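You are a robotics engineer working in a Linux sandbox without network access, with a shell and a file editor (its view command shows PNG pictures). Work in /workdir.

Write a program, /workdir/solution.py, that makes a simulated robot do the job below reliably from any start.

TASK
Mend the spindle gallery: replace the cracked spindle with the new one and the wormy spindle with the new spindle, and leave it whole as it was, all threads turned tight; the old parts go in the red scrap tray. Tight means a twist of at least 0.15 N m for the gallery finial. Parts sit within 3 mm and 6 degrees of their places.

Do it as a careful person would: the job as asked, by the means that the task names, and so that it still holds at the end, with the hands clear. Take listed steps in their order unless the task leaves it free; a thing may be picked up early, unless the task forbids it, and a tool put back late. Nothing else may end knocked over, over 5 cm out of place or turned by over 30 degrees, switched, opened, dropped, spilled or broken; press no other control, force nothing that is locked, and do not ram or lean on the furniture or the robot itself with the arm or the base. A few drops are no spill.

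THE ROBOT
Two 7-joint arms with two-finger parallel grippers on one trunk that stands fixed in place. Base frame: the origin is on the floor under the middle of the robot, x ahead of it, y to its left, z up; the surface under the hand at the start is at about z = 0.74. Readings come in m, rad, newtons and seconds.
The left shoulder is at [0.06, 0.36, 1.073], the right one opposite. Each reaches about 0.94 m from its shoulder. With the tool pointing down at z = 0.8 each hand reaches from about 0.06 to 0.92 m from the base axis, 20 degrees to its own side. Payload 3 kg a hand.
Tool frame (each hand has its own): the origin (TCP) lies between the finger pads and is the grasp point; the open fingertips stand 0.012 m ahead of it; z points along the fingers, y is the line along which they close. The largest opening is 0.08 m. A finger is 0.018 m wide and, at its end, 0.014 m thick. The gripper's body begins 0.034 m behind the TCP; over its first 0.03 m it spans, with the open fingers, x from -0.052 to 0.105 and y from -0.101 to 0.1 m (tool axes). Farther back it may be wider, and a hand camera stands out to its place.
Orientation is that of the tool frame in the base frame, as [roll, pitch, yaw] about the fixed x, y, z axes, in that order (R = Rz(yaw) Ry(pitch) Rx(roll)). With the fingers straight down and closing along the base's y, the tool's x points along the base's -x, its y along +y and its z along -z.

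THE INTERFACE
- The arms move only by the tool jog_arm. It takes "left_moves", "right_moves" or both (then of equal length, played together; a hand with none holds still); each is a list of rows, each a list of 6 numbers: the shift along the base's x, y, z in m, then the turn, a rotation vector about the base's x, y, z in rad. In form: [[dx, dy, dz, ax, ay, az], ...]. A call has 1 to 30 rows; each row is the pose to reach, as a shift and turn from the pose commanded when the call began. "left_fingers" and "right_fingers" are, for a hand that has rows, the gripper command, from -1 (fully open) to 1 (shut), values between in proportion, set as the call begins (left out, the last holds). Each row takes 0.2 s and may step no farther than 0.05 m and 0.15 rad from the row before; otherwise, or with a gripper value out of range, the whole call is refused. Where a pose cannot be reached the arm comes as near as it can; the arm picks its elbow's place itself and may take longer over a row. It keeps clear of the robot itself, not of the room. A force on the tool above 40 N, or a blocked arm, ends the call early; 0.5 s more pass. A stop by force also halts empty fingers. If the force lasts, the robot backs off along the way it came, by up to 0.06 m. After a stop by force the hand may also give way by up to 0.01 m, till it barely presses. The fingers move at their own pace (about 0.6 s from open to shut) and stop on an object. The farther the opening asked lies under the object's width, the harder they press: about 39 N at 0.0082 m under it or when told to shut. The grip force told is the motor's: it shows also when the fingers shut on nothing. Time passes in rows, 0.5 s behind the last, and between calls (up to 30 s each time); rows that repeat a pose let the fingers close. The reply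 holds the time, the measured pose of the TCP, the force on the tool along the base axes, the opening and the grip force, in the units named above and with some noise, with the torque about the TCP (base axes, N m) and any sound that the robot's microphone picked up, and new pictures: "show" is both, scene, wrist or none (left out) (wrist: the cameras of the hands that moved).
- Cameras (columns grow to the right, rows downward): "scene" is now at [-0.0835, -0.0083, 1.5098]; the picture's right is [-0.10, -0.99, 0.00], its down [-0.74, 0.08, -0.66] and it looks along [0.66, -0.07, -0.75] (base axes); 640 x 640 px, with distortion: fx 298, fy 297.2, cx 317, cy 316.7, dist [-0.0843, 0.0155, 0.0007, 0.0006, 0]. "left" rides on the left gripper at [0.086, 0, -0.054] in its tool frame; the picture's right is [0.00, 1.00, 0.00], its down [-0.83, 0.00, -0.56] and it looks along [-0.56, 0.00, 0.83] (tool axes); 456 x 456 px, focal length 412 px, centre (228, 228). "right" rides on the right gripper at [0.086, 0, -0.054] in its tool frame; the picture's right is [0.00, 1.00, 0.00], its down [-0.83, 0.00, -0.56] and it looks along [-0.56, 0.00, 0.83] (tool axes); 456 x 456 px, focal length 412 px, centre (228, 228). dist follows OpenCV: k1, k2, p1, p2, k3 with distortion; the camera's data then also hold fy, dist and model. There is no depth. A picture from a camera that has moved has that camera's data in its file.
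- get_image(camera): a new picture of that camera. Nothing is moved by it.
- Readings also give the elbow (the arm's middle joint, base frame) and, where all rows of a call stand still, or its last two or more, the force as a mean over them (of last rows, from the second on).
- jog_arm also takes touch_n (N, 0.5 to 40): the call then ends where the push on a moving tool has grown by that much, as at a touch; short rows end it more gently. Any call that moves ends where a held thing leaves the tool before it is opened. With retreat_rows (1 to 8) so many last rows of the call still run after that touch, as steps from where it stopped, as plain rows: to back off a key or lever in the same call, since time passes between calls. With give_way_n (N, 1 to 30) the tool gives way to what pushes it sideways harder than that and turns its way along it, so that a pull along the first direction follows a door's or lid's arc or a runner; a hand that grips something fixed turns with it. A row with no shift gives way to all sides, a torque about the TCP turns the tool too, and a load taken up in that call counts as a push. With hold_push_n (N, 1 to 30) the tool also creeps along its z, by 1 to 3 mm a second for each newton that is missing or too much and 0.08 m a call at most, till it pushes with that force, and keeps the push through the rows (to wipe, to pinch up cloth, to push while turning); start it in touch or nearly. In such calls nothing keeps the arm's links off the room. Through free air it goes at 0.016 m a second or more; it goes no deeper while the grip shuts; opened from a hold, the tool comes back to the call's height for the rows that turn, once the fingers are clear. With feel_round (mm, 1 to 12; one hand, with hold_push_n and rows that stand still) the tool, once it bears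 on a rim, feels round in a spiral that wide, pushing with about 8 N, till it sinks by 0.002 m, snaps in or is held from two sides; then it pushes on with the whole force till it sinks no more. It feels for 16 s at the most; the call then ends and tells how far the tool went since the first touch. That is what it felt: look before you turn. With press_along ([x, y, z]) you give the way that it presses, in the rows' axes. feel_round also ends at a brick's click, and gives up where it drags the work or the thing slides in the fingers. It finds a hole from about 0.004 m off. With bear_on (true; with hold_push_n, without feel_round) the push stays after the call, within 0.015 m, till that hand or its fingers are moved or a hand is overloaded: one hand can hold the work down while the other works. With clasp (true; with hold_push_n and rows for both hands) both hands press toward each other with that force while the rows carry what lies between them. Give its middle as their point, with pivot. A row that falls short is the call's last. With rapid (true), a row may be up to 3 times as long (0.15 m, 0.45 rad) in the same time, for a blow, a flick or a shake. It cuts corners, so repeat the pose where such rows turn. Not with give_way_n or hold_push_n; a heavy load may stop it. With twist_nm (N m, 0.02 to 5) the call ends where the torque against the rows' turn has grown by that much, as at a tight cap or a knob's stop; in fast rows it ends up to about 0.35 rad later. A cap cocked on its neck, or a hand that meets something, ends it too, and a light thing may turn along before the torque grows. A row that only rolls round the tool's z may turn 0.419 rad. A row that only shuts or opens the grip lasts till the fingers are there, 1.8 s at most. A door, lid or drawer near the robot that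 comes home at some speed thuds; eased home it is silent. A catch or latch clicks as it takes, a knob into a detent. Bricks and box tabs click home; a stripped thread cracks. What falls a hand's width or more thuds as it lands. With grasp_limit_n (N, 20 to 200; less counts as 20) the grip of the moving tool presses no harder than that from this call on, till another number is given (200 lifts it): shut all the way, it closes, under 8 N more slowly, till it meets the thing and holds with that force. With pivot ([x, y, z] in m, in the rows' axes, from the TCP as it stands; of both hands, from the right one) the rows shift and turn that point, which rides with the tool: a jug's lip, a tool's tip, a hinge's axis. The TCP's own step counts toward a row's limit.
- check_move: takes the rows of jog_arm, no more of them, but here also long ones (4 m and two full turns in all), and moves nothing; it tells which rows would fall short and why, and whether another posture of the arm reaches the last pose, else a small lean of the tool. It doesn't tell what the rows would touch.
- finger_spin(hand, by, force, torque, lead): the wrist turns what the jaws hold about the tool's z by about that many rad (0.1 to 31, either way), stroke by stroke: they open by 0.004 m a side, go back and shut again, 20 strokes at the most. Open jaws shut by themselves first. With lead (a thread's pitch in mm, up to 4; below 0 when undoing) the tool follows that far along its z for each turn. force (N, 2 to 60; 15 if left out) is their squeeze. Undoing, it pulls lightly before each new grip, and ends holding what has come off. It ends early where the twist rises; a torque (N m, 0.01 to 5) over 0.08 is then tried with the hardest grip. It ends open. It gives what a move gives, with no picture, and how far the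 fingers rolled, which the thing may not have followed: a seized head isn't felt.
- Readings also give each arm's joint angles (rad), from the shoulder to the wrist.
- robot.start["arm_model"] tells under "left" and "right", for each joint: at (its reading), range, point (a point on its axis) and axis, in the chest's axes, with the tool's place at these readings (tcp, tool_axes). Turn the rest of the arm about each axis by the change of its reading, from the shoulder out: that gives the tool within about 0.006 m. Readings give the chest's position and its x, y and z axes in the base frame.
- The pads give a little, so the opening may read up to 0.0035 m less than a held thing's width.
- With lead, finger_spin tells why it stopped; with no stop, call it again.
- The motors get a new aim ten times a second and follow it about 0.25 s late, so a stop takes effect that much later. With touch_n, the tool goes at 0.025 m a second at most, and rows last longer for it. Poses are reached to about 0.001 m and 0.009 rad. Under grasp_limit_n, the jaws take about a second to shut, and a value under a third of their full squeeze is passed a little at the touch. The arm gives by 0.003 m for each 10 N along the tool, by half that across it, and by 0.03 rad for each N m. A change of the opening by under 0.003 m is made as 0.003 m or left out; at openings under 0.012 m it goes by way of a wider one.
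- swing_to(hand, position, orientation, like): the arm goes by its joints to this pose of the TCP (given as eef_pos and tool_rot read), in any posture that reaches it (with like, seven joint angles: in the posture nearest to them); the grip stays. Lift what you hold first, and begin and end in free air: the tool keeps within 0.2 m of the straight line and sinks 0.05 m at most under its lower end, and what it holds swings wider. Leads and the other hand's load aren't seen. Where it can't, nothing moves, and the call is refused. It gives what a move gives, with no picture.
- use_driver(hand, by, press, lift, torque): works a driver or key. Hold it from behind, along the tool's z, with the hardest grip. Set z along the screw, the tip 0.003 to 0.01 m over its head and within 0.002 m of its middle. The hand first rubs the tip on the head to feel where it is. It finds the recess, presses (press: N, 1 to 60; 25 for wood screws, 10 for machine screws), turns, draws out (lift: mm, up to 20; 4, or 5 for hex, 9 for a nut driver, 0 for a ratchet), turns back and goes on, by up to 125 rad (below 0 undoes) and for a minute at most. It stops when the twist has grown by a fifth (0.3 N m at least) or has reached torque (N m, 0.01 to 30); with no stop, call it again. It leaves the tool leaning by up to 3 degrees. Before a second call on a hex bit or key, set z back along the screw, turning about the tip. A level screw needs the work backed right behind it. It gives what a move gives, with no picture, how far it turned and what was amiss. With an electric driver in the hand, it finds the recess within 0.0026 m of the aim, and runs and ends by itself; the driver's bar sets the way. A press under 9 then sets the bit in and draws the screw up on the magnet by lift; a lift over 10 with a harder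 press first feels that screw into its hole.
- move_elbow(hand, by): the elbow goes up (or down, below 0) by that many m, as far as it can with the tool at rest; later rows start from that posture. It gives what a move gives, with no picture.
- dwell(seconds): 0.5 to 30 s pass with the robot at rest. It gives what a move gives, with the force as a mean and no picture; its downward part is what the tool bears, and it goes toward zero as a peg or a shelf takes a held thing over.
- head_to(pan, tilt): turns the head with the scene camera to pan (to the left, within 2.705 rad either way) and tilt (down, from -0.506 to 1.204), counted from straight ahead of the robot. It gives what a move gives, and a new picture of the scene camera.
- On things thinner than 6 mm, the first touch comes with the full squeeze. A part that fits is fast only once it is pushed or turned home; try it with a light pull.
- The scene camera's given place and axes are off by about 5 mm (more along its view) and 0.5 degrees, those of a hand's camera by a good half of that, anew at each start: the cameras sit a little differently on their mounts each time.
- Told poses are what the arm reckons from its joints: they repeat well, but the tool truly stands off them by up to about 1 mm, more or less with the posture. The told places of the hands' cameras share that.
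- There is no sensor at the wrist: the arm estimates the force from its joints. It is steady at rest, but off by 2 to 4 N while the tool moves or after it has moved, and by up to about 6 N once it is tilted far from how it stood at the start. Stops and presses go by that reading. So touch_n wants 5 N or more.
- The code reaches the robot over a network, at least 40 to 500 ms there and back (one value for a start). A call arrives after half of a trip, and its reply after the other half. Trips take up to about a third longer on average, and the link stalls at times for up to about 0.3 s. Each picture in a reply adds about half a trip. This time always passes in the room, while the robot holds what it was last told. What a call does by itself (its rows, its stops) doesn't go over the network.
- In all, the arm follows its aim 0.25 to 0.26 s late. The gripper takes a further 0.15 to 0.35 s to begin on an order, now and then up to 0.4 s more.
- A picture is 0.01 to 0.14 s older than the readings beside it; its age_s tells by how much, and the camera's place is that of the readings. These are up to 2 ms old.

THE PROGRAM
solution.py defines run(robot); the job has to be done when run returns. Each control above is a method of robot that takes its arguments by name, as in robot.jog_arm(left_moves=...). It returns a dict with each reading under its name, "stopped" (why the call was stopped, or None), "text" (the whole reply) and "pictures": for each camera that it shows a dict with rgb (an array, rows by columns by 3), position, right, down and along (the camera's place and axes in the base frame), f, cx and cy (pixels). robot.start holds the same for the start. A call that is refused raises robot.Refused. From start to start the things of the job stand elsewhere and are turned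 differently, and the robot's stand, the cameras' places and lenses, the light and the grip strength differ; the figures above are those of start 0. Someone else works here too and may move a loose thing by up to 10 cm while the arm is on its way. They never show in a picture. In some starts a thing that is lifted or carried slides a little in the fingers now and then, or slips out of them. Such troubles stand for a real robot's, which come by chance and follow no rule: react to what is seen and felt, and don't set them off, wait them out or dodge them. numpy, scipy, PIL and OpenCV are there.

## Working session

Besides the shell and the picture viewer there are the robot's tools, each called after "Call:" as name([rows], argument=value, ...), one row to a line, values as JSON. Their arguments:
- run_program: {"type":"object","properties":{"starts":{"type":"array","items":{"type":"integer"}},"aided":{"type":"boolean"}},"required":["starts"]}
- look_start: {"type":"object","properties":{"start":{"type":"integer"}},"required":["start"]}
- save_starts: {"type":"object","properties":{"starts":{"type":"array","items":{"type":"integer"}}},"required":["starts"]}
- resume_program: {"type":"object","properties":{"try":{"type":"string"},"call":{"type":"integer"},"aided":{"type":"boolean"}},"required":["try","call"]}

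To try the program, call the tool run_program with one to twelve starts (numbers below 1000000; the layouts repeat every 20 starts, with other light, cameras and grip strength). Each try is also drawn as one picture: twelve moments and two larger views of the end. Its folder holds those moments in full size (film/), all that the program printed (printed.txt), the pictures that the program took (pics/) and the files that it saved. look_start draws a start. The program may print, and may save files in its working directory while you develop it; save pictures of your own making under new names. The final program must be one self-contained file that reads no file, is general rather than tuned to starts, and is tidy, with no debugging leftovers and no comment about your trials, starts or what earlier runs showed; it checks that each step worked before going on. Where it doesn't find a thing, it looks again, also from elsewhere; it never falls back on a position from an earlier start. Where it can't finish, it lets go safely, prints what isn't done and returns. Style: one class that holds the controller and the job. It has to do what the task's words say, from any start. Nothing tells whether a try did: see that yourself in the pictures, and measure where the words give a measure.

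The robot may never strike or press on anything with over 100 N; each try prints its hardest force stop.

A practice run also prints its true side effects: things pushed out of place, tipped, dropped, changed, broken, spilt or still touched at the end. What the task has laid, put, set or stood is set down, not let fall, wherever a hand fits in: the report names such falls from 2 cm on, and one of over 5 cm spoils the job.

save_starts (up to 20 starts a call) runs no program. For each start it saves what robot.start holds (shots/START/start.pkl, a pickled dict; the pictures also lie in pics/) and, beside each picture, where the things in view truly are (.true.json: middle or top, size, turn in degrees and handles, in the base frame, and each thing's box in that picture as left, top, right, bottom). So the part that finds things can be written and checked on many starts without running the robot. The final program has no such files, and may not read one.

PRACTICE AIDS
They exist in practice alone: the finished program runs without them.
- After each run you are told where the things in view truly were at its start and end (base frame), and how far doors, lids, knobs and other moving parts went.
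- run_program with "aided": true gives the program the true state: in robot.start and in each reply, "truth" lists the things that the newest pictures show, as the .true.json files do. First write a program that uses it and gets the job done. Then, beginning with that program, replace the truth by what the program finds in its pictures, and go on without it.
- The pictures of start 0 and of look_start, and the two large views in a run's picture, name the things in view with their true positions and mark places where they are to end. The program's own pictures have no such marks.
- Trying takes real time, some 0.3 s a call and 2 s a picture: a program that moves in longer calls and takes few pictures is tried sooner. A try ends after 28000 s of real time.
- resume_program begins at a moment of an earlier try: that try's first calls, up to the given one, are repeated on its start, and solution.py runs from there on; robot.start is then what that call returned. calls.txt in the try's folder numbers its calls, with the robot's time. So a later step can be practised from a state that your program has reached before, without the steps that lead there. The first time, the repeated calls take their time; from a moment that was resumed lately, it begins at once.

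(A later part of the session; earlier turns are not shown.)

```bash
cd /workdir && sed -n 830,1209p src/b_job.py
```

```text
        centre = self.stud[:3, 3] + UP * np.clip(height + 12.5 * MM, 14 * MM, 19 * MM)
        goal = tool_pose(centre, tool_yaw(self.tool(hand)))
        if apart(goal, self.tool(hand)) > 0.01:
            self.move(hand, goal, 0.01, touch_n=10)
        self.settle(hand, goal)
        return height

    def unscrew_finial(self):
        self.hover_over_finial()
        before = -np.inf
        for _ in range(10):
            height = self.centre_on_finial()
            if height > 4.5 * MM and height - before < 1.2 * MM and self.draw_finial_off():
                return
            before = height
            stopped = self.call('finger_spin', hand=self.holder, by=-31, force=30, torque=0.6, lead=-1.0)
            if 'come off' in (stopped or '') and self.draw_finial_off():
                return
        raise RuntimeError('the finial does not come off')

    def lift_finial(self):
        """Lifts the held finial a little and tells whether the gallery stayed behind; if not, sets it down again."""
        hand, start = self.holder, self.tool(self.holder)
        caught = self.jog(hand, raised(start, 0.007), 0.002, touch_n=20)
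        view, seat = self.past_load(hand, self.look(hand)), self.base @ at(z=RAIL_Z)
        rail = max((fit([view], RAIL, raised(seat, z), [1.5 * MM, 1.5 * MM, MM, 0.002, 0.002, 0.006], 10)
                    for z in (0, 0.005)), key=lambda f: f.support)
        if not caught and rail.support > 0.4 and rail.T[2, 3] - seat[2, 3] < 3 * MM:
            self.move(hand, raised(start, 0.02), 0.005, touch_n=10)
            return True
        self.jog(hand, raised(start, -0.01), 0.0015, touch_n=6)
        return False

    def draw_finial_off(self):
        self.grasp(self.holder, self.finial, self.FINIAL_GRIP)
        if self.lift_finial():
            return True
        self.release(self.holder)
        self.finial.home = True
        return False

    def remove_finial(self):
        self.track_finial()
        if self.finial.home:
            self.unscrew_finial()
        self.hold(self.holder, self.finial)
        self.lay_aside(self.holder)
        self.finial.T = pose(self.under(self.finial.last_seen[:3, 3]))

    def measure_stud(self):
        """Measures from all round where the finial has to sit, and sees that the rail lies in its place."""
        views = self.look_over_middle()
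        base = self.measure_base(views)
        rail = fit(views, RAIL, base @ at(z=RAIL_Z), [MM, MM, 3 * MM, 0.02, 0.02, 0.005], 10)
        if rail.support < 0.4 or apart(rail.T, base @ at(z=RAIL_Z)) > 2.5 * MM:
            self.rail.home = False
            raise RuntimeError('the rail does not lie in its place')
        found = fit(views, thing('gold', [STUD], screens=rail_shapes(RAIL_Z)[0]), base, [MM, MM, 0.2 * MM, 0, 0, 0], 4)
        self.stud = upright(found.T @ at(z=FINIAL_Z))

    def start_finial(self):
        """Sets the finial on top of its stud. The touch tells how far it has slid down, the picture the rest."""
        hand, finial = self.holder, self.finial
        top = raised(self.stud, STUD_LENGTH * MM)
        for _ in range(4):
            self.hold(hand, finial)
            self.travel(hand, raised(top, 0.025) @ finial.grip)
            self.settle(hand, raised(top, 0.008) @ finial.grip)
            for _ in range(2):
                touched = self.jog(hand, raised(self.tool(hand), -0.014), 0.0015, touch_n=5)
                if not touched or self.held(hand)[2, 3] < top[2, 3] + 0.3 * MM:
                    break
            view, tool = self.look(hand), self.tool(hand)
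            resting = raised(self.held(hand), top[2, 3] - self.held(hand)[2, 3])
            rough = fit([tinted(view, 'gold')], FINIAL, resting, [4 * MM, 0.3 * MM, 0.1 * MM, 0, 0.05, 0], 24, tool)
            found = fit([view], FINIAL, rough.T, [2 * MM, 0.3 * MM, 0.1 * MM, 0, 0.03, 0], 4, tool)
            seen = touched and found.contrast > 0.3
            if seen:
                finial.grip = inverse(found.T) @ tool
            if (seen and apart(found.T, top) < 4 * MM and tilt(found.T) < 0.08) or not self.lift_finial():
                self.load[hand], finial.home = None, True
                return
        raise RuntimeError('the finial does not come to sit on its stud')

    def turn_finial_hard(self, hand):
        """A short stroke with a firm grip, whose slipping limits the twist. Tells whether the finial resisted it."""
        middle = self.bearing(hand, self.tool(hand)) - SIDE[hand] * np.pi / 4
        centre, yaw = self.tool(hand)[:3, 3], middle + np.clip(self.roll(hand, self.tool(hand)), -1.0, 1.5)
        for lead in (0.4, 0.2):
            self.move(hand, tool_pose(centre, yaw + lead))
        self.set_jaws(hand, 0.0, grasp_limit_n=32)
        resisted = self.jog(hand, tool_pose(centre, yaw - 0.2), twist_nm=self.TIGHT_TWIST, turn_step=0.03)
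        self.jog(hand, tool_pose(centre, tool_yaw(self.tool(hand)) - 0.45))
        self.set_jaws(hand, 0.04)
        return bool(resisted)

    def refit_finial(self):
        hand, was_down = self.holder, False
        self.track_finial()
        if self.finial.home:
            self.hover_over_finial()
            self.centre_on_finial()
        else:
            self.seek_tray(hand)
            self.start_finial()
        for _ in range(9):
            stopped = self.call('finger_spin', hand=hand, by=31, force=15, torque=0.3, lead=1.0)
            down = self.centre_on_finial() < 2.2 * MM
            if down and (stopped or was_down) and self.turn_finial_hard(hand):
                self.move(hand, raised(self.tool(hand), 0.05))
                return
            was_down = down
        raise RuntimeError('the finial does not turn tight')

    # ------------------------------------------------------------ the rail

    def remove_rail(self):
        """Takes the rail off and holds it low beside the gallery. If it slips out there, it may lie till needed."""
        hand, rail = self.holder, self.rail
        if rail.home:
            grip = rail.shaft @ tool_pose(lean=np.pi / 2) @ at(z=-3)
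            self.park(hand)
            self.set_jaws(hand, 0.05)
            view = self.look_from(hand, self.base @ at(z=RAIL_Z + 45) @ grip)
            found = fit([view], RAIL, self.base @ at(z=RAIL_Z), [1.5 * MM, 1.5 * MM, 0.5 * MM, 0, 0, 0.005])
            if found.support < 0.45:
                raise RuntimeError('the rail is not to be seen on the gallery')
            self.move(hand, found.T @ grip, 0.01, touch_n=10)
            self.settle(hand, found.T @ grip)
            self.grasp(hand, rail, grip)
            self.move(hand, raised(self.tool(hand), 0.03), 0.005, touch_n=15)
        elif not self.load[hand] and apart(rail.last_seen, self.beside_gallery(RAIL_Z)) < 0.13:
            return
        self.hold(hand, rail)
        self.travel(hand, self.beside_gallery(RAIL_Z) @ rail.grip, strict=False)
        self.jog(hand, self.beside_gallery(TABLE_Z + 45) @ rail.grip, 0.01, touch_n=8)

    def lower_rail(self):
        hand, rail = self.holder, self.rail
        self.hold(hand, rail)
        for x, y in self.NUDGES:
            views = []
            for back in (45, 0):
                self.travel(hand, self.base @ at(-back, 0, RAIL_Z + 48) @ rail.grip, strict=False)
                views.append(self.look_past_load(hand))
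            seat = self.measure_base(views) @ at(x, y, RAIL_Z)
            self.settle(hand, raised(seat, 0.024) @ rail.grip)
            self.jog(hand, raised(self.tool(hand), -0.028), 0.003, touch_n=8)
            if self.held(hand)[2, 3] - seat[2, 3] < 4 * MM:
                self.release(hand)
                rail.home = True
                self.move(hand, raised(self.tool(hand), 0.05))
                return
            self.move(hand, raised(seat, 0.04) @ rail.grip, 0.01)
        raise RuntimeError('the rail does not go down over its pins')

    def refit_rail(self):
        if not self.rail.home:
            self.lower_rail()
        self.measure_stud()

    # ------------------------------------------------------------ the spindles

    def stance(self, stops, grips):
        """One of the grips on an upright spindle, turned round it if need be, that serves at all the stops.

        The first that serves is taken, but a later one if the step keeps failing.
        """
        serving, tips = [], skin(fingers(0.02), 3 * MM)
        for yaw, grip in itertools.product((0.0, 0.12, -0.12, 0.3, -0.3, 0.6, -0.6), grips):
            grip = pose(R=turn(UP * yaw)) @ grip
            if (all(gaps(place(T @ grip, HAND_SKIN), self.obstacles()).min() > 2 * MM
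                    and gaps(place(T @ grip, tips), self.obstacles('teal')).min() > 0 for T in stops)
                    and self.can_visit(self.fitter, *(T @ grip for T in stops))):
                serving.append(grip)
                if len(serving) >= self.setbacks:
                    break
        if not serving:
            raise RuntimeError('the hand has no room at the spindle, or does not reach it')
        return serving[-1]

    def draw_spindle(self, part, T, stop, leans):
        """Grips the spindle that stands at pose T by its upper collar, ready to take it to the stop."""
        hand = self.fitter
        self.park(hand)
        grip = self.stance([T, stop], [tool_pose(part.holds[0] * UP, 0, lean) for lean in leans])
        self.set_jaws(hand, 0.034)
        view = self.look_from(hand, raised(T @ grip @ at(z=-35), 0.015))
        found = locate(view, SPINDLE, T, 0.006, spread=(2 * MM, 2 * MM, 0.5 * MM, 0.01, 0.01, 0))
        if found.support < 0.4:
            raise RuntimeError(f'the {part.name} is not to be seen in its place')
        goal = pose(place(found.T, grip[:3, 3]), T[:3, :3] @ grip[:3, :3])
        self.move(hand, goal, 0.01, touch_n=10)
        self.settle(hand, goal)
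        self.grasp(hand, part, grip)

    def porch(self, slot):
        """Where a spindle is carried in front of its slot, clear of the gallery."""
        return self.base @ at(-100, 0.7 * slot, SLOT_Z + 26)

    def tray_pose(self, hand):
        """The tool pose that lays the held spindle in the tray, as level as may be and with its foot on the floor."""
        grip, axis = self.load[hand].grip, np.linspace(-11, 102, 8)[:, None] * UP * MM
        others = [(SPINDLE.solids, T) for T in self.scrap]
        for tip in min(abs(grip_lean(grip)) + 0.55, np.pi / 2) - np.arange(4) * 0.15:
            level, options = at(x=-43) @ pose(R=turn(Y * tip) @ turn(-UP * np.arctan2(grip[1, 2], grip[0, 2]))), []
            level = raised(level, max(9.5 * MM, -place(level @ grip, skin(fingers(0.032)))[:, 2].min()))
            for yaw, x, y in itertools.product(FULL_TURN, (-26, -13, 0, 13, 26), (-40, -20, 0, 20, 40)):
                rest = at(x, y, TRAY_FLOOR) @ pose(R=turn(UP * yaw)) @ level
                margin = (TRAY.solids[0].high - 3 * MM - np.abs(place(rest, axis)))[:, :2].min()
                T = self.tray @ rest @ grip
                if margin > 0.015 and self.in_reach(hand, T) and self.in_reach(hand, raised(T, 0.17)):
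                    room = gaps(self.under(place(self.tray @ rest, axis), 0.014), others).min()
                    rolled = abs(self.roll(hand, T) - self.roll(hand, self.tool(hand)))
                    clear = self.clearance(raised(T, 0.004), 0.032)
                    if clear > 3 * MM:
                        options.append((min(margin, 0.025) + 2 * min(room, 0.016) + 5 * min(clear, 0.008)
                                        - 0.004 * rolled, T))
            for _, T in sorted(options, key=lambda option: -option[0])[:40]:
                if self.can_visit(hand, T):
                    return T
        raise RuntimeError('the tray is out of reach')

    def lay_in_tray(self):
        hand = self.fitter
        self.measure_load(hand, self.look(hand))
        goal = self.tray_pose(hand)
        self.travel(hand, raised(goal, 0.05))
        self.come_down(hand, goal)
        view = self.past_load(hand, self.look(hand))
        floor = place(self.held(hand), np.outer([-11, 20, 50, 80], UP * MM))[:, None] + lattice(0.012, 0.004)
        floor = self.under(floor.reshape(-1, 3), TRAY_FLOOR * MM)
        pixels = project(view, floor[in_sight(view, floor)])
        if apart(self.tool(hand), goal) > 0.022 or sample(view.tints['plain'], pixels).sum() > 0.1 * len(pixels):
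            raise RuntimeError('the tray is no longer where it was seen')
        self.release(hand)
        self.move(hand, raised(self.tool(hand), 0.05), 0.015)

    def scrap_spindle(self, part, slot):
        hand = self.fitter
        self.seek_tray(hand)
        if part.home:
            self.seek_stand(hand)
            self.draw_spindle(part, self.base @ at(0, slot, SLOT_Z), self.porch(slot), (0.7, 0.55, 0.3))
            self.filled.remove(slot)
            self.move(hand, raised(self.tool(hand), 0.02), 0.005, touch_n=30)
            self.travel(hand, self.porch(slot) @ part.grip)
        for _ in range(3):
            if self.load[hand]:
                self.lay_in_tray()
                self.seek_tray(hand)
            if len(self.scrap) > self.scrapped:
                self.scrapped += 1
                return
            self.pick_up(hand, part)
        raise RuntimeError(f'the {part.name} does not stay in the tray')

    def insert_spindle(self, slot):
        hand, over = self.fitter, self.base @ at(0, slot, SLOT_Z + 26)
        part = self.load[hand]
        part.grip = self.stance([self.porch(slot), over, self.base @ at(0, slot, SLOT_Z)], [untwisted(part.grip)])
        for T in (self.porch(slot), over):
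            self.travel(hand, T @ part.grip)
        for x, y in self.NUDGES:
            for height in (18, 14):
                hole = place(self.measure_base([self.look_past_load(hand)]), np.array([x, slot + y, SLOT_Z]) * MM)
                seat = pose(hole, turn(UP * (tool_yaw(self.tool(hand)) - tool_yaw(part.grip))))
                self.settle(hand, raised(seat, height * MM) @ part.grip, place(inverse(part.grip), -11 * MM * UP))
            self.jog(hand, raised(self.tool(hand), -0.017), 0.002, touch_n=5)
            if self.held(hand)[2, 3] - hole[2] < 4 * MM:
                self.release(hand)
                self.filled.append(slot)
                self.move(hand, raised(self.tool(hand) @ at(z=-35), 0.015), 0.015)
                return
            self.move(hand, raised(self.tool(hand), 0.008))
        raise RuntimeError(f'the {part.name} does not go into its hole')

    def fit_spindle(self, part, slot):
        hand = self.fitter
        if part.home:
            self.park(hand)
            self.seek_stand(hand)
            hole = min(self.stocked, key=lambda y: apart(self.stand @ at(0, y), self.porch(slot)))
            T = pose(place(self.stand, np.array([0, hole, STAND_Z]) * MM), self.base[:3, :3])
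            self.draw_spindle(part, T, self.base @ at(0, slot, SLOT_Z), (0.4, 0.55, 0.25))
            self.stocked.remove(hole)
            self.move(hand, raised(self.tool(hand), 0.02), 0.005, touch_n=30)
        if slot not in self.filled:
            self.hold(hand, part)
            self.insert_spindle(slot)

    def check_spindles(self):
        """Sees that a spindle stands in each slot, and puts back any that does not."""
        hand = self.fitter
        self.set_jaws(hand, 0.08)
        for slot, seen in self.rate_spindles(hand).items():
            if not seen.seated and not self.rate_spindles(hand, 0.4)[slot].seated:
                part = make_spindle('spindle')
                part.home, part.last_seen = False, self.base @ at(0, slot, SLOT_Z)
                self.filled = [other for other in self.filled if other != slot]
                self.persist(hand, self.fit_spindle, part, slot)
        self.park(hand)

    # ------------------------------------------------------------ the job

    def persist(self, hand, step, *arguments):
        """Does a step; after a setback, gets the hand clear and takes the step up again."""
        for attempt in range(8):
            self.setbacks = attempt
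            try:
                if attempt and hand:
                    wound_up = self.wound_up()
                    self.jog(hand, raised(self.tool(hand), 0.03), 0.01, touch_n=20)
                    if wound_up:
                        self.park(hand)
                return step(*arguments)
            except (RuntimeError, ValueError, self.robot.Refused) as setback:
                print(f'Setback: {setback}.')
        raise RuntimeError('too many setbacks in one step')

    def replace_spindle(self, old, slot):
        try:
            self.persist(self.fitter, self.scrap_spindle, old, slot)
            self.undone.remove(f'the {old.name} is not in the tray')
        except RuntimeError:
            if old.home or self.load[self.fitter]:
                raise
        self.persist(self.fitter, self.fit_spindle, make_spindle('new spindle'), slot)
        self.undone.remove(f'the {old.name} is not replaced')

    def inspect(self):
        """A last look at the mended gallery."""
        self.set_jaws(self.holder, 0.08)
        for slot, seen in self.rate_spindles(self.holder).items():
            if not seen.seated or seen.share > 0.02:
                self.undone.append(f'the spindle {slot} mm from the middle does not look sound')
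        self.park(self.holder)

    def mend(self):
        self.persist(None, self.survey)
        slots = self.persist(self.fitter, self.examine)
        self.persist(self.holder, self.prepare)
        self.undone.append('the finial is not tight')
        self.persist(self.holder, self.remove_finial)
        self.undone.append('the top rail is not back on')
        self.persist(self.holder, self.remove_rail)
        for old, slot in zip(self.old, slots):
            self.replace_spindle(old, slot)
        self.persist(self.fitter, self.check_spindles)
        self.persist(self.holder, self.refit_rail)
        self.undone.remove('the top rail is not back on')
        self.persist(self.holder, self.refit_finial)
        self.undone.remove('the finial is not tight')
        self.persist(self.holder, self.inspect)

    def let_go(self):
        """Sets down what the hands hold, if need be right where they are, and gets them clear."""
        for hand in SIDE:
            with suppress(RuntimeError, self.robot.Refused):
                if self.load[hand]:
                    self.lay_aside(hand)
            with suppress(RuntimeError, self.robot.Refused):
                if self.load[hand]:
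                    self.come_down(hand, raised(self.tool(hand), self.table + 0.015 - self.tool(hand)[2, 3]))
                    self.release(hand)
            with suppress(RuntimeError, self.robot.Refused):
                self.set_jaws(hand, 0.05)
                self.park(hand)

    def run(self):
        try:
            self.mend()
        except Exception as trouble:
            print(f'Giving up: {trouble}.')
            self.let_go()
        print('Not done: ' + '; '.join(self.undone) + '.' if self.undone else 'The gallery is mended.')


def run(robot):
    GalleryMender(robot).run()
```

```bash
cd /workdir && cat src/a_vision.py
```

```text
"""Mends the spindle gallery: swaps its cracked and its wormy spindle for the new ones.

One hand unscrews the finial and holds the top rail aside while the other changes the spindles.
Things are found by their colour and outline, and measured by fitting their shapes to the edges
in the pictures. Shapes are given in mm; everything else is in m and rad.
"""
import itertools
from contextlib import suppress
from types import SimpleNamespace as NS

import cv2
import numpy as np
from scipy.ndimage import gaussian_filter1d
from scipy.spatial.transform import Rotation

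MM = 0.001
X, Y, UP = np.eye(3)


# ---------------------------------------------------------------- poses

def turn(vector):
    return Rotation.from_rotvec(vector).as_matrix()


def pose(p=(0, 0, 0), R=None):
    T = np.eye(4)
    T[:3, 3] = p
    if R is not None:
        T[:3, :3] = R
    return T


def nudge(T, d):
    """T shifted by d[:3] and turned by d[3:], both in its own axes."""
    return T @ pose(d[:3], turn(d[3:]))


def place(T, points):
    return np.asarray(points, float) @ T[:3, :3].T + T[:3, 3]


def inverse(T):
    return pose(-T[:3, :3].T @ T[:3, 3], T[:3, :3].T)


def raised(T, height):
    return pose(UP * height) @ T


def apart(A, B):
    return float(np.linalg.norm(A[:3, 3] - B[:3, 3]))


def heading(T):
    return float(np.arctan2(T[1, 0], T[0, 0]))


def tilt(T):
    return float(np.arccos(np.clip(T[2, 2], -1, 1)))


def unit(v):
    return v / np.maximum(np.linalg.norm(v, axis=-1, keepdims=True), 1e-12)


def lattice(span, step, axes=(X, Y)):
    """Shifts on a square grid that reaches span along each of the axes, both ways."""
    line = np.arange(-round(span / step), round(span / step) + 1) * step
    return np.array(list(itertools.product(line, repeat=len(axes)))) @ np.array(axes)


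def turned(T, angles, axis=UP):
    """Copies of pose T, turned on the spot by each of the angles."""
    return [pose(T[:3, 3], turn(axis * angle) @ T[:3, :3]) for angle in angles]


# ---------------------------------------------------------------- shapes

def box(size, z, at=(0, 0)):
    low = np.array([at[0] - size[0] / 2, at[1] - size[1] / 2, z[0]]) * MM
    high = np.array([at[0] + size[0] / 2, at[1] + size[1] / 2, z[1]]) * MM
    return NS(kind='box', low=low, high=high)


def lathe(profile, at=(0, 0), lift=0):
    """A turned solid; the profile lists (height, radius) from the bottom up."""
    z, r = np.array(profile, float).T * MM
    z, at = z + lift * MM, np.array(at) * MM
    return NS(kind='lathe', z=z, r=r, at=at, low=np.r_[at - r.max(), z[0]], high=np.r_[at + r.max(), z[-1]])


def bore(radius, z, at=(0, 0)):
    return NS(kind='bore', r=radius * MM, z=z * MM, at=np.array(at) * MM)


def thing(tint, shapes, trim=(), screens=(), inset=1.5):
    """shapes have the tint, from inset within their outline on; trim is of another colour; screens only hide edges."""
    return NS(tint=tint, shapes=[*shapes, *trim], tinted=len(shapes), inset=inset * MM,
              solids=[s for s in (*shapes, *trim, *screens) if s.kind != 'bore'])


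def hidden(solids, points, eye, skin=0.15 * MM):
    """Which points have one of the solids between them and the eye."""
    way = eye - points
    way[np.abs(way) < 1e-9] = 1e-9
    out = np.zeros(len(points), bool)
    for s in solids:
        a, b = (s.low + skin - points) / way, (s.high - skin - points) / way
        enter = np.maximum(np.minimum(a, b).max(1), 0)
        leave = np.minimum(np.maximum(a, b).min(1), 1)
        hit = np.flatnonzero((enter < leave) & ~out)
        if s.kind == 'lathe' and len(hit):
            t = np.linspace(enter[hit], leave[hit], 40, axis=1)
            q = points[hit, None] + t[..., None] * way[hit, None]
            radius = np.linalg.norm(q[..., :2] - s.at, axis=2)
            hit = hit[(radius < np.interp(q[..., 2], s.z, s.r) - skin).any(1)]
        out[hit] = True
    return out


def ring(at, radius, z, gap):
    angle = np.linspace(0, 2 * np.pi, int(np.clip(2 * np.pi * radius / gap, 12, 64)), endpoint=False)
    out = np.c_[np.cos(angle), np.sin(angle), 0 * angle]
    return np.r_[at, z] + radius * out, np.cross(UP, out), out


def outline(s, eye, gap):
    """Yields (points, tangents, outward directions, is-silhouette) for the edges of a shape."""
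    if s.kind == 'bore':
        points, tangents, out = ring(s.at, s.r, s.z, gap / 2)
        if eye[2] > s.z:
            yield points, tangents, -out, np.ones(len(points), bool)
    elif s.kind == 'box':
        axes = np.eye(3)
        for k, i, j in ((0, 1, 2), (1, 2, 0), (2, 0, 1)):
            count = max(2, int((s.high[k] - s.low[k]) / gap / 2))
            along = np.linspace(s.low[k], s.high[k], count + 2)[1:-1]
            for (si, ci), (sj, cj) in itertools.product(((-1, s.low[i]), (1, s.high[i])),
                                                        ((-1, s.low[j]), (1, s.high[j]))):
                faces = int(si * (eye[i] - ci) > 0) + int(sj * (eye[j] - cj) > 0)
                if faces:
                    yield (np.outer(along, axes[k]) + ci * axes[i] + cj * axes[j], np.tile(axes[k], (count, 1)),
                           np.tile(si * axes[i] + sj * axes[j], (count, 1)), np.full(count, faces == 1))
    else:
        z, r = np.r_[s.z[0], s.z, s.z[-1]], np.r_[0, s.r, 0]
        slope = unit(np.c_[np.diff(r), np.diff(z)])
        e = eye[:2] - s.at
        far, bearing = np.linalg.norm(e) + 1e-9, np.arctan2(e[1], e[0])
        for i, (dr, dz) in enumerate(slope):
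            if i:
                points, tangents, out = ring(s.at, r[i], z[i], gap)
                normals = [b * out - a * UP for a, b in slope[i - 1:i + 1]]
                faces = sum(((n * (eye - points)).sum(1) > 0).astype(int) for n in normals)
                bend = slope[i - 1, 0] * dz - slope[i - 1, 1] * dr
                keep = ((faces == 1) & (bend > 0)) | ((faces == 2) & (bend > 0.6))
                yield points[keep], tangents[keep], (normals[0] + normals[1])[keep], faces[keep] == 1
            cosine = (r[i] + (eye[2] - z[i]) * dr / dz) / far if dz > 0.1 else 1.0
            count = round((z[i + 1] - z[i]) / gap)
            if abs(cosine) < 1 and count:
                share = (np.arange(count) + 0.5) / count
                for angle in (bearing + np.arccos(cosine), bearing - np.arccos(cosine)):
                    out = np.array([np.cos(angle), np.sin(angle), 0])
                    step = (r[i + 1] - r[i]) * out + (z[i + 1] - z[i]) * UP
                    yield (np.r_[s.at, z[i]] + r[i] * out + np.outer(share, step), np.tile(unit(step), (count, 1)),
                           np.tile(dz * out - dr * UP, (count, 1)), np.ones(count, bool))


# ---------------------------------------------------------------- the things of the job

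SPINDLE_PROFILE = [(-11.2, 2.75), (-9.3, 4.5), (0, 4.5), (0, 9.45), (7.8, 9.45), (10.4, 6.1), (15.2, 8.1),
                   (19.8, 6.1), (32.1, 10.45), (41.6, 10.5), (65.8, 5.85), (71.2, 8.15), (76, 6), (79.3, 9.5),
                   (87.6, 9.5), (87.6, 4.05), (96.2, 4.05), (98.5, 2.1)]
FINIAL_PROFILE = [(0, 13.1), (10.3, 13.1), (13.2, 7.5), (17.5, 9.3), (25, 7.1), (30, 0.2)]
POST_PROFILE = [(44, 11), (48.6, 7.85), (62.2, 12.2), (84, 7.85), (90.6, 11)]

# Places in the gallery's own axes: x across it, away from the robot, y along it, z up from its underside.
SLOTS = (-102, -52, 52, 102)
POSTS = (-152, 0, 152)
TABLE_Z, SLOT_Z, RAIL_Z, FINIAL_Z = -12, 22, 117, 124
STAND_HOLES, STAND_Z = (-30, 30), 24

BOARD = [box((90, 389), (TABLE_Z, 0))] + [box((14, 33), (0, 16.5), (x, y)) for x in (-30, 30) for y in (-168, 168)]
FRAME = [box((44, 340), (0, SLOT_Z))] + [
    part for xy in ((0, y) for y in POSTS)
    for part in (box((25.2, 25.2), (22, 44), xy), lathe(POST_PROFILE, xy), box((25, 25), (90.6, 109.8), xy))]
STUD = lathe([(109.8, 2.9), (129, 2.9), (130, 2)])
PINS = [lathe([(109.8, 4), (120, 4), (122.5, 2.2)], (0, y)) for y in POSTS if y]


def rail_shapes(z):
    """The rail's bar and its holes, with its middle at that height."""
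    return [box((34, 340), (z - 7, z + 7))], [bore(5, z + 7, (0, y)) for y in SLOTS + POSTS if y]


def gallery(slots=SLOTS, rail=True, finial=True):
    """The gallery with spindles in these slots, and with or without its rail and finial."""
    spindles = [lathe(SPINDLE_PROFILE, (0, y), SLOT_Z) for y in slots]
    holes = [bore(4.9, SLOT_Z, (0, y)) for y in SLOTS if y not in slots]
    if not rail:
        return thing('teal', FRAME, [STUD, *PINS, *holes, *spindles], BOARD)
    bar, rail_holes = rail_shapes(RAIL_Z)
    top = lathe(FINIAL_PROFILE, lift=FINIAL_Z) if finial else STUD
    return thing('teal', FRAME + bar, [top, *rail_holes], BOARD + spindles)


def stand(holes=STAND_HOLES):
    """The stand with spindles in these holes."""
    return thing('wood', [box((50, 120), (0, STAND_Z))] + [lathe(SPINDLE_PROFILE, (0, y), STAND_Z) for y in holes],
                 [bore(4.9, STAND_Z, (0, y)) for y in STAND_HOLES if y not in holes])


SPINDLE = thing('wood', [lathe(SPINDLE_PROFILE)])
PALE_SPINDLE = thing('pale', SPINDLE.shapes)
SPINDLE_AREA = 2100  # in square mm: what a spindle that lies on a surface hides of it
FINIAL = thing('gold', [lathe(FINIAL_PROFILE)])
RAIL = thing('teal', *rail_shapes(0))
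TRAY = thing('red', [box((133, 188), (0, 34.5))], inset=4)
TRAY_FLOOR = 4
TRAY_WALLS = [box((135, 190), (0, TRAY_FLOOR))] + [
    wall for k in (-1, 1) for wall in (box((3, 190), (0, 35), (66 * k, 0)), box((135, 3), (0, 35), (0, 93.5 * k)))]


# ---------------------------------------------------------------- pictures

def ramp(value, low, high):
    return np.clip((value - low) / (high - low), 0, 1)


def make_view(picture, mount, covers, cast=None):
    """A picture with its camera's pose and its colour maps.

    covers are (solids, pose) that block the sight. cast is about the hue in which this camera shows grey; without
    it, the picture has to be a wide one, which is mostly grey.
    """
    told = pose(picture['position'], Rotation.from_matrix(
        np.c_[picture['right'], picture['down'], picture['along']]).as_matrix())
    rgb = cv2.GaussianBlur(np.asarray(picture['rgb'], np.float32), (0, 0), 0.6)
    level = np.log(cv2.GaussianBlur(rgb, (0, 0), 0.7) + 8)
    hue = level[..., :2] - level[..., 1:]
    cast = np.median(hue, (0, 1)) if cast is None else cast
    hue -= np.median(np.vstack([hue[np.abs(hue - cast).max(2) < 0.15], cast]), 0)
    reddish, yellowish = hue[..., 0], hue[..., 1]
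    red, gold = ramp(reddish - yellowish, 0.2, 0.5), ramp(yellowish, 0.4, 0.6) * ramp(reddish, -0.2, 0.0)
    wood = ramp(yellowish, 0.07, 0.18) * ramp(reddish, -0.15, 0.0) * (1 - red) * (1 - gold)
    tints = dict(teal=ramp(-reddish, 0.1, 0.4), red=red, gold=gold, plain=1 - ramp(np.abs(hue).max(2), 0.1, 0.2),
                 wood=wood, pale=wood * (1 - ramp(reddish + yellowish, 0.4, 0.48)))
    return NS(rgb=rgb, tints=tints, told=told, eye=nudge(told, mount), covers=list(covers), cast=cast,
              focal=np.array([picture['f'], picture.get('fy', picture['f'])]),
              centre=np.array([picture['cx'], picture['cy']]), dist=picture.get('dist'))


def tinted(view, tint):
    """The view with one of its colour maps in place of the picture, which leaves few edges to mistake."""
    return NS(**{**vars(view), 'rgb': np.dstack([view.tints[tint] * 200] * 3).astype(np.float32)})


def project(view, points, eye=None):
    q = place(inverse(view.eye if eye is None else eye), points)
    depth = np.maximum(q[..., 2], 1e-4)
    x, y = np.clip(q[..., 0] / depth, -2, 2), np.clip(q[..., 1] / depth, -2, 2)
    if view.dist is not None:
        k1, k2, p1, p2, k3 = view.dist
        r2 = x * x + y * y
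        gain = 1 + r2 * (k1 + r2 * (k2 + r2 * k3))
        x, y = (x * gain + 2 * p1 * x * y + p2 * (r2 + 2 * x * x), y * gain + 2 * p2 * x * y + p1 * (r2 + 2 * y * y))
    return np.stack([x, y], -1) * view.focal + view.centre


def in_frame(view, pixels, margin=0):
    rows, columns = view.rgb.shape[:2]
    u, v = pixels[..., 0], pixels[..., 1]
    return (u >= margin) & (v >= margin) & (u <= columns - 1 - margin) & (v <= rows - 1 - margin)


def sample(image, pixels):
    flat = np.asarray(pixels, np.float32).reshape(-1, 2)
    padded = np.zeros((len(flat) // 1000 + 1, 1000, 2), np.float32)
    padded.reshape(-1, 2)[:len(flat)] = flat
    values = cv2.remap(image, padded, None, cv2.INTER_LINEAR, borderMode=cv2.BORDER_REPLICATE)
    return values.reshape(-1, *image.shape[2:])[:len(flat)].reshape(*pixels.shape[:-1], *image.shape[2:])


def behind(view, points, things, skin=0.15 * MM):
    """Which points lie behind one of the things, which are (solids, pose)."""
    out = np.zeros(len(points), bool)
    for solids, T in things:
        out |= hidden(solids, place(inverse(T), points), place(inverse(T), view.eye[:3, 3]), skin)
    return out


def in_sight(view, points):
    return in_frame(view, project(view, points), 3) & ~behind(view, points, view.covers)


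def covered(view, things):
    """The view, with these things blocking the sight as well."""
    return NS(**{**vars(view), 'covers': view.covers + list(things)})


def pixel_size(view, T):
    return max(apart(view.eye, T), 0.1) / view.focal[0]


def trace(view, what, T, spacing=3.0):
    """The visible edge points of a thing at pose T, with their pixels and outward normals there."""
    eye = place(inverse(T), view.eye[:3, 3])
    parts = [(*edge, np.full(len(edge[0]), i < what.tinted)) for i, s in enumerate(what.shapes)
             for edge in outline(s, eye, spacing * pixel_size(view, T))]
    points, tangents, outward, silhouette, coloured = (np.concatenate(c) for c in zip(*parts))
    keep = np.flatnonzero(in_sight(view, place(T, points)))
    keep = keep[~hidden(what.solids, points[keep], eye)]
    points = points[keep]
    pixels = project(view, place(T, points))
    along = unit(project(view, place(T, points + 1e-4 * tangents[keep])) - pixels)
    normals = np.c_[along[:, 1], -along[:, 0]]
    out = project(view, place(T, points + 1e-4 * outward[keep])) - pixels
    normals *= np.where((normals * out).sum(1) < 0, -1, 1)[:, None]
    return NS(points=points, pixels=pixels, normals=normals, silhouette=silhouette[keep], tinted=coloured[keep])


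def contrast(view, what, T, shifts, inset):
    """For each shift of pose T: how far the thing's tint lies just inside its outline and not just outside."""
    marks = trace(view, what, T, 5.0)
    rim = np.flatnonzero(marks.silhouette & marks.tinted)
    if len(rim) < 8:
        return np.zeros(len(shifts))
    rim = rim[np.linspace(0, len(rim) - 1, min(len(rim), 70)).astype(int)]
    pixels = project(view, place(T, marks.points[rim]) + shifts[:, None])
    out = max(1.5, inset / pixel_size(view, T)) * marks.normals[rim]
    tint = view.tints[what.tint]
    return ((sample(tint, pixels - out) - sample(tint, pixels + out)) * in_frame(view, pixels)).mean(1)


def search(views, what, poses, shifts, inset, count=1):
    """The best few of all poses with all shifts, by contrast, no two at the same place and turned alike."""
    scores = np.array([sum(contrast(view, what, T, shifts, inset) for view in views) for T in poses])
    found = []
    for _ in range(count):
        i, j = np.unravel_index(scores.argmax(), scores.shape)
        found.append(pose(shifts[j]) @ poses[i])
        alike = [np.trace(T[:3, :3].T @ poses[i][:3, :3]) > 2.5 for T in poses]
        scores[np.ix_(alike, np.linalg.norm(shifts - shifts[j], axis=1) < 4 * inset)] = -np.inf
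    return found


def find_edges(view, marks, reach):
    """For each mark, how far along its normal the clearest edge within reach lies, and how sure that is."""
    steps = np.arange(-reach - 2, reach + 2.01, 0.5)
    along = marks.normals[:, ::-1] * [-1, 1]
    lines = marks.pixels[:, None] + steps[None, :, None] * marks.normals[:, None]
    colours = sum(sample(view.rgb, lines + k * along[:, None]) for k in (-1, 0, 1)) / 3
    slope = np.linalg.norm(gaussian_filter1d(colours, 1.4, axis=1, order=1, mode='nearest'), axis=2) * 2
    clarity = slope / (np.linalg.norm(colours, axis=2).mean(1, keepdims=True) + 40)
    peak = (slope >= np.roll(slope, 1, 1)) & (slope > np.roll(slope, -1, 1)) & (np.abs(steps) <= reach)
    score = peak * clarity / (clarity + 0.04) * np.exp(-0.5 * (steps / reach) ** 2)
    best = np.clip(score.argmax(1), 1, len(steps) - 2)
    rows = np.arange(len(best))
    a, b, c = (slope[rows, best + k] for k in (-1, 0, 1))
    offset = steps[best] + 0.5 * np.clip((a - c) / np.minimum(2 * (a - 2 * b + c), -1e-6), -0.5, 0.5)
    return offset, peak[rows, best] * ramp(clarity[rows, best], 0.008, 0.038)


def fit(views, what, T, spread, reach=6, axes=None, mount=None):
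    """Refines pose T so that the thing's edges lie on those in the pictures, up to reach pixels away.

    spread is how far the pose may be off, along and about its own axes or those of the pose axes. With
    a mount, the camera's offset from its told place is refined too. support is the share of the outline
    that was found.
    """
    axes = T if axes is None else axes
    rest = inverse(axes) @ T
    spread, x = np.maximum(spread, 1e-6), np.zeros(6)
    if mount is not None:
        spread, x = np.r_[spread, [3 * MM] * 3, [0.006] * 3], np.r_[x, mount]
    for reach in np.geomspace(reach, 2, 4 + int(reach / 2)).round():
        found = []
        for view in views:
            if mount is not None:
                view.eye = nudge(view.told, x[6:])
            marks = trace(view, what, nudge(axes, x[:6]) @ rest)
            if marks.silhouette.sum() >= 6:
                offset, sure = find_edges(view, marks, reach)
                found.append((view, marks, marks.pixels + offset[:, None] * marks.normals, sure))
        if not found:
            return NS(T=T, support=0.0, contrast=0.0, mount=mount)

        def misses(x):
            at = nudge(axes, x[:6]) @ rest
            return np.concatenate([
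                ((project(v, place(at, m.points), None if mount is None else nudge(v.told, x[6:])) - seen)
                 * m.normals).sum(1) for v, m, seen, _ in found])

        sure, miss = np.concatenate([f[3] for f in found]), misses(x)
        J = np.stack([(misses(x + 1e-5 * e) - miss) / 1e-5 for e in np.eye(len(x))], 1) * spread
        step = np.zeros(len(x))
        for scale in np.geomspace(reach / 2, max(0.6, reach / 6), 6):
            weight = sure / (1 + ((miss + J @ step) / scale) ** 2) ** 2 / 4
            step = -np.linalg.solve(J.T @ (J * weight[:, None]) + np.eye(len(x)), J.T @ (weight * miss) + x / spread)
        x = x + step * spread
    good = (np.abs(miss + J @ step) < 1.0) & (sure > 0.3)
    T = nudge(axes, x[:6]) @ rest
    return NS(T=T, support=float(good[np.concatenate([f[1].silhouette for f in found])].mean()), mount=x[6:],
              contrast=float(np.mean([contrast(f[0], what, T, np.zeros((1, 3)), what.inset) for f in found])))


def merit(found):
    return found.support * found.contrast


def gaps(points, obstacles):
    """How far each point is from the nearest of the obstacles, which are (solids, pose)."""
    gap = np.full(len(points), np.inf)
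    for solids, T in obstacles:
        local = place(inverse(T), points)
        for s in solids:
            x, y, z = (local - np.clip(local, s.low, s.high)).T
            if s.kind == 'lathe':
                x, y = np.maximum(np.hypot(*(local[:, :2] - s.at).T) - s.r.max(), 0), 0
            gap = np.minimum(gap, np.sqrt(x * x + y * y + z * z))
    return gap


def locate(view, what, guess, span, angles=(0,), spread=(5 * MM, 5 * MM, 0, 0, 0, 0.05), avoid=()):
    """The best fit of a thing that stands level within span of the guess, turned by one of the angles."""
    step = np.clip(span / 30, 3 * MM, 8 * MM)
    shifts = lattice(span, step)
    shifts = shifts[gaps(guess[:3, 3] + shifts, avoid) > 0.02]
    pitch = abs(angles[1] - angles[0]) if len(angles) > 1 else 0.0
    fits = []
    for T in search([view], what, turned(guess, angles), shifts, 4 * MM, count=3):
        finer = turned(T, np.unique(np.linspace(-0.6, 0.6, 7) * pitch))
        T, = search([view], what, finer, lattice(1.5 * step, step / 4), 2 * MM)
        fits.append(fit([view], what, T, spread, reach=np.clip(3 * MM / pixel_size(view, T), 2, 6)))
    return max(fits, key=merit)


def strays(views, tint, points, alike):
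    """The points that show the tint in two views and lack it in none. Known things alike in tint do not count."""
    def shows(view, points):
        pixels = project(view, points)
        return in_frame(view, pixels) & (sample(view.tints[tint], pixels) > 0.5)

    points = points[sum(shows(view, points) for view in views) >= 2]
    for view in views:
        lacking = np.flatnonzero(~shows(view, points))
        points = np.delete(points, lacking[in_sight(view, points[lacking])], 0)
    seen = [shows(view, points) & in_sight(view, points) for view in views]
    apart_from_known = sum(mask & ~behind(view, points + 0.3 * unit(points - view.eye[:3, 3]), alike, -2 * MM)
                           for mask, view in zip(seen, views))
    return points[(apart_from_known >= 1) & (apart_from_known + sum(seen) >= 4)]


def rods(points, length, radius):
    """Yields the middle and direction of straight runs among the points, the fullest first."""
    dice = np.random.default_rng(0)
    while len(points) >= 8:
        a, b = points[dice.integers(len(points), size=(2, 300))]
        off = points - (a + b)[:, None] / 2
        along = (off * unit(b - a)[:, None]).sum(2)
        near = (np.abs(along) < length / 2) & ((off ** 2).sum(2) - along ** 2 < radius ** 2)
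        best = near[near.sum(1).argmax()]
        if best.sum() < 8:
            return
        run, points = points[best], points[~best]
        yield run.mean(0), np.linalg.svd(run - run.mean(0), full_matrices=False)[2][0]


def lying(way):
    """The rotation that points z that way and keeps y level, with x pointing downward."""
    return turn(UP * np.arctan2(way[1], way[0])) @ turn(Y * np.arccos(np.clip(way[2], -1, 1)))


def fit_along(views, what, centre, way):
    """The best fit of a thing that lies with its middle near the centre and its length about along the way."""
    body = what.solids[0]
    size, middle = body.high - body.low, (body.high + body.low) / 2
    along = lattice(size.max() / 2, size.max() / 40, [way])
    shifts = (along[:, None] + lattice(0.3 * np.median(size), 3 * MM, lying(way).T[:2])).reshape(-1, 3)
    if what is RAIL:
        turns = [[lying(way) @ turn(UP * roll) @ np.array([Y, UP, X]).T] for roll in np.arange(6) * np.pi / 6]
    elif what is FINIAL:
        turns = [[turn(UP * yaw) @ turn(Y * tip) for yaw in np.arange(12 if tip else 1) * np.pi / 6]
                 for tip in (0.0, 0.8, 1.5, 2.0)]
        shifts = lattice(6 * MM, 2 * MM, np.eye(3))
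    else:
        turns = [[lying(way)], [lying(-way)]]
    maps, spread, fits = [tinted(view, what.tint) for view in views], np.repeat([5 * MM, 0.15], 3), []
    for choice in turns:
        T, = search(views, what, [pose(centre - R @ middle, R) for R in choice], shifts, 2.5 * MM)
        T = fit(maps, what, T, spread, 8, T @ pose(middle)).T
        fits.append(fit(views, what, T, spread / 2, 4, T @ pose(middle)))
    found = max(fits, key=merit)
    return NS(**vars(found), centre=place(found.T, middle), way=found.T[:3, size.argmax()])


def find_fallen(views, what, points, possible, support):
    """The pose of a thing that lies any way among these points, with its middle at a possible place, or None."""
    size, fits = what.solids[0].high - what.solids[0].low, []
    for centre, way in itertools.islice(rods(points[possible(points)], size.max(), 0.6 * np.median(size)), 6):
        steep = what is not FINIAL and abs(way[2]) > 0.75
        found = max((fit_along(views, what, centre, along) for along in ([way, UP] if steep else [way])), key=merit)
        for _ in range(3):
            again = fit_along(views, what, found.centre, found.way) if 0.08 < merit(found) < 0.45 else found
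            if merit(again) < merit(found) + 0.005:
                break
            found = again
        if found.support > support and found.contrast > 0.25 and possible(found.centre[None])[0]:
            fits.append(found)
            if merit(found) > 0.45:
                break
    return max(fits, key=merit).T if fits else None


def blemishes(view, T):
    """Of the side of a spindle that faces the camera: the share that is dark, and the longest dark mark."""
    eye = place(inverse(T), view.eye[:3, 3])
    z, angle = np.meshgrid(np.arange(22, 64, 0.5) * MM, np.arctan2(eye[1], eye[0]) + np.linspace(-0.9, 0.9, 33),
                           indexing='ij')
    radius = np.interp(z, SPINDLE.shapes[0].z, SPINDLE.shapes[0].r)
    points = np.stack([radius * np.cos(angle), radius * np.sin(angle), z], -1)
    shade = np.pad(sample(view.rgb, project(view, place(T, points))).sum(2), 8, 'edge')
    dark = (shade < 0.62 * cv2.morphologyEx(shade, cv2.MORPH_CLOSE, np.ones((15, 15), np.uint8)))[8:-8, 8:-8]
    stats = cv2.connectedComponentsWithStats(dark.astype(np.uint8))[2]
    return NS(share=float(dark.mean()), length=stats[1:, cv2.CC_STAT_HEIGHT].max(initial=0) * 0.5 * MM)
```

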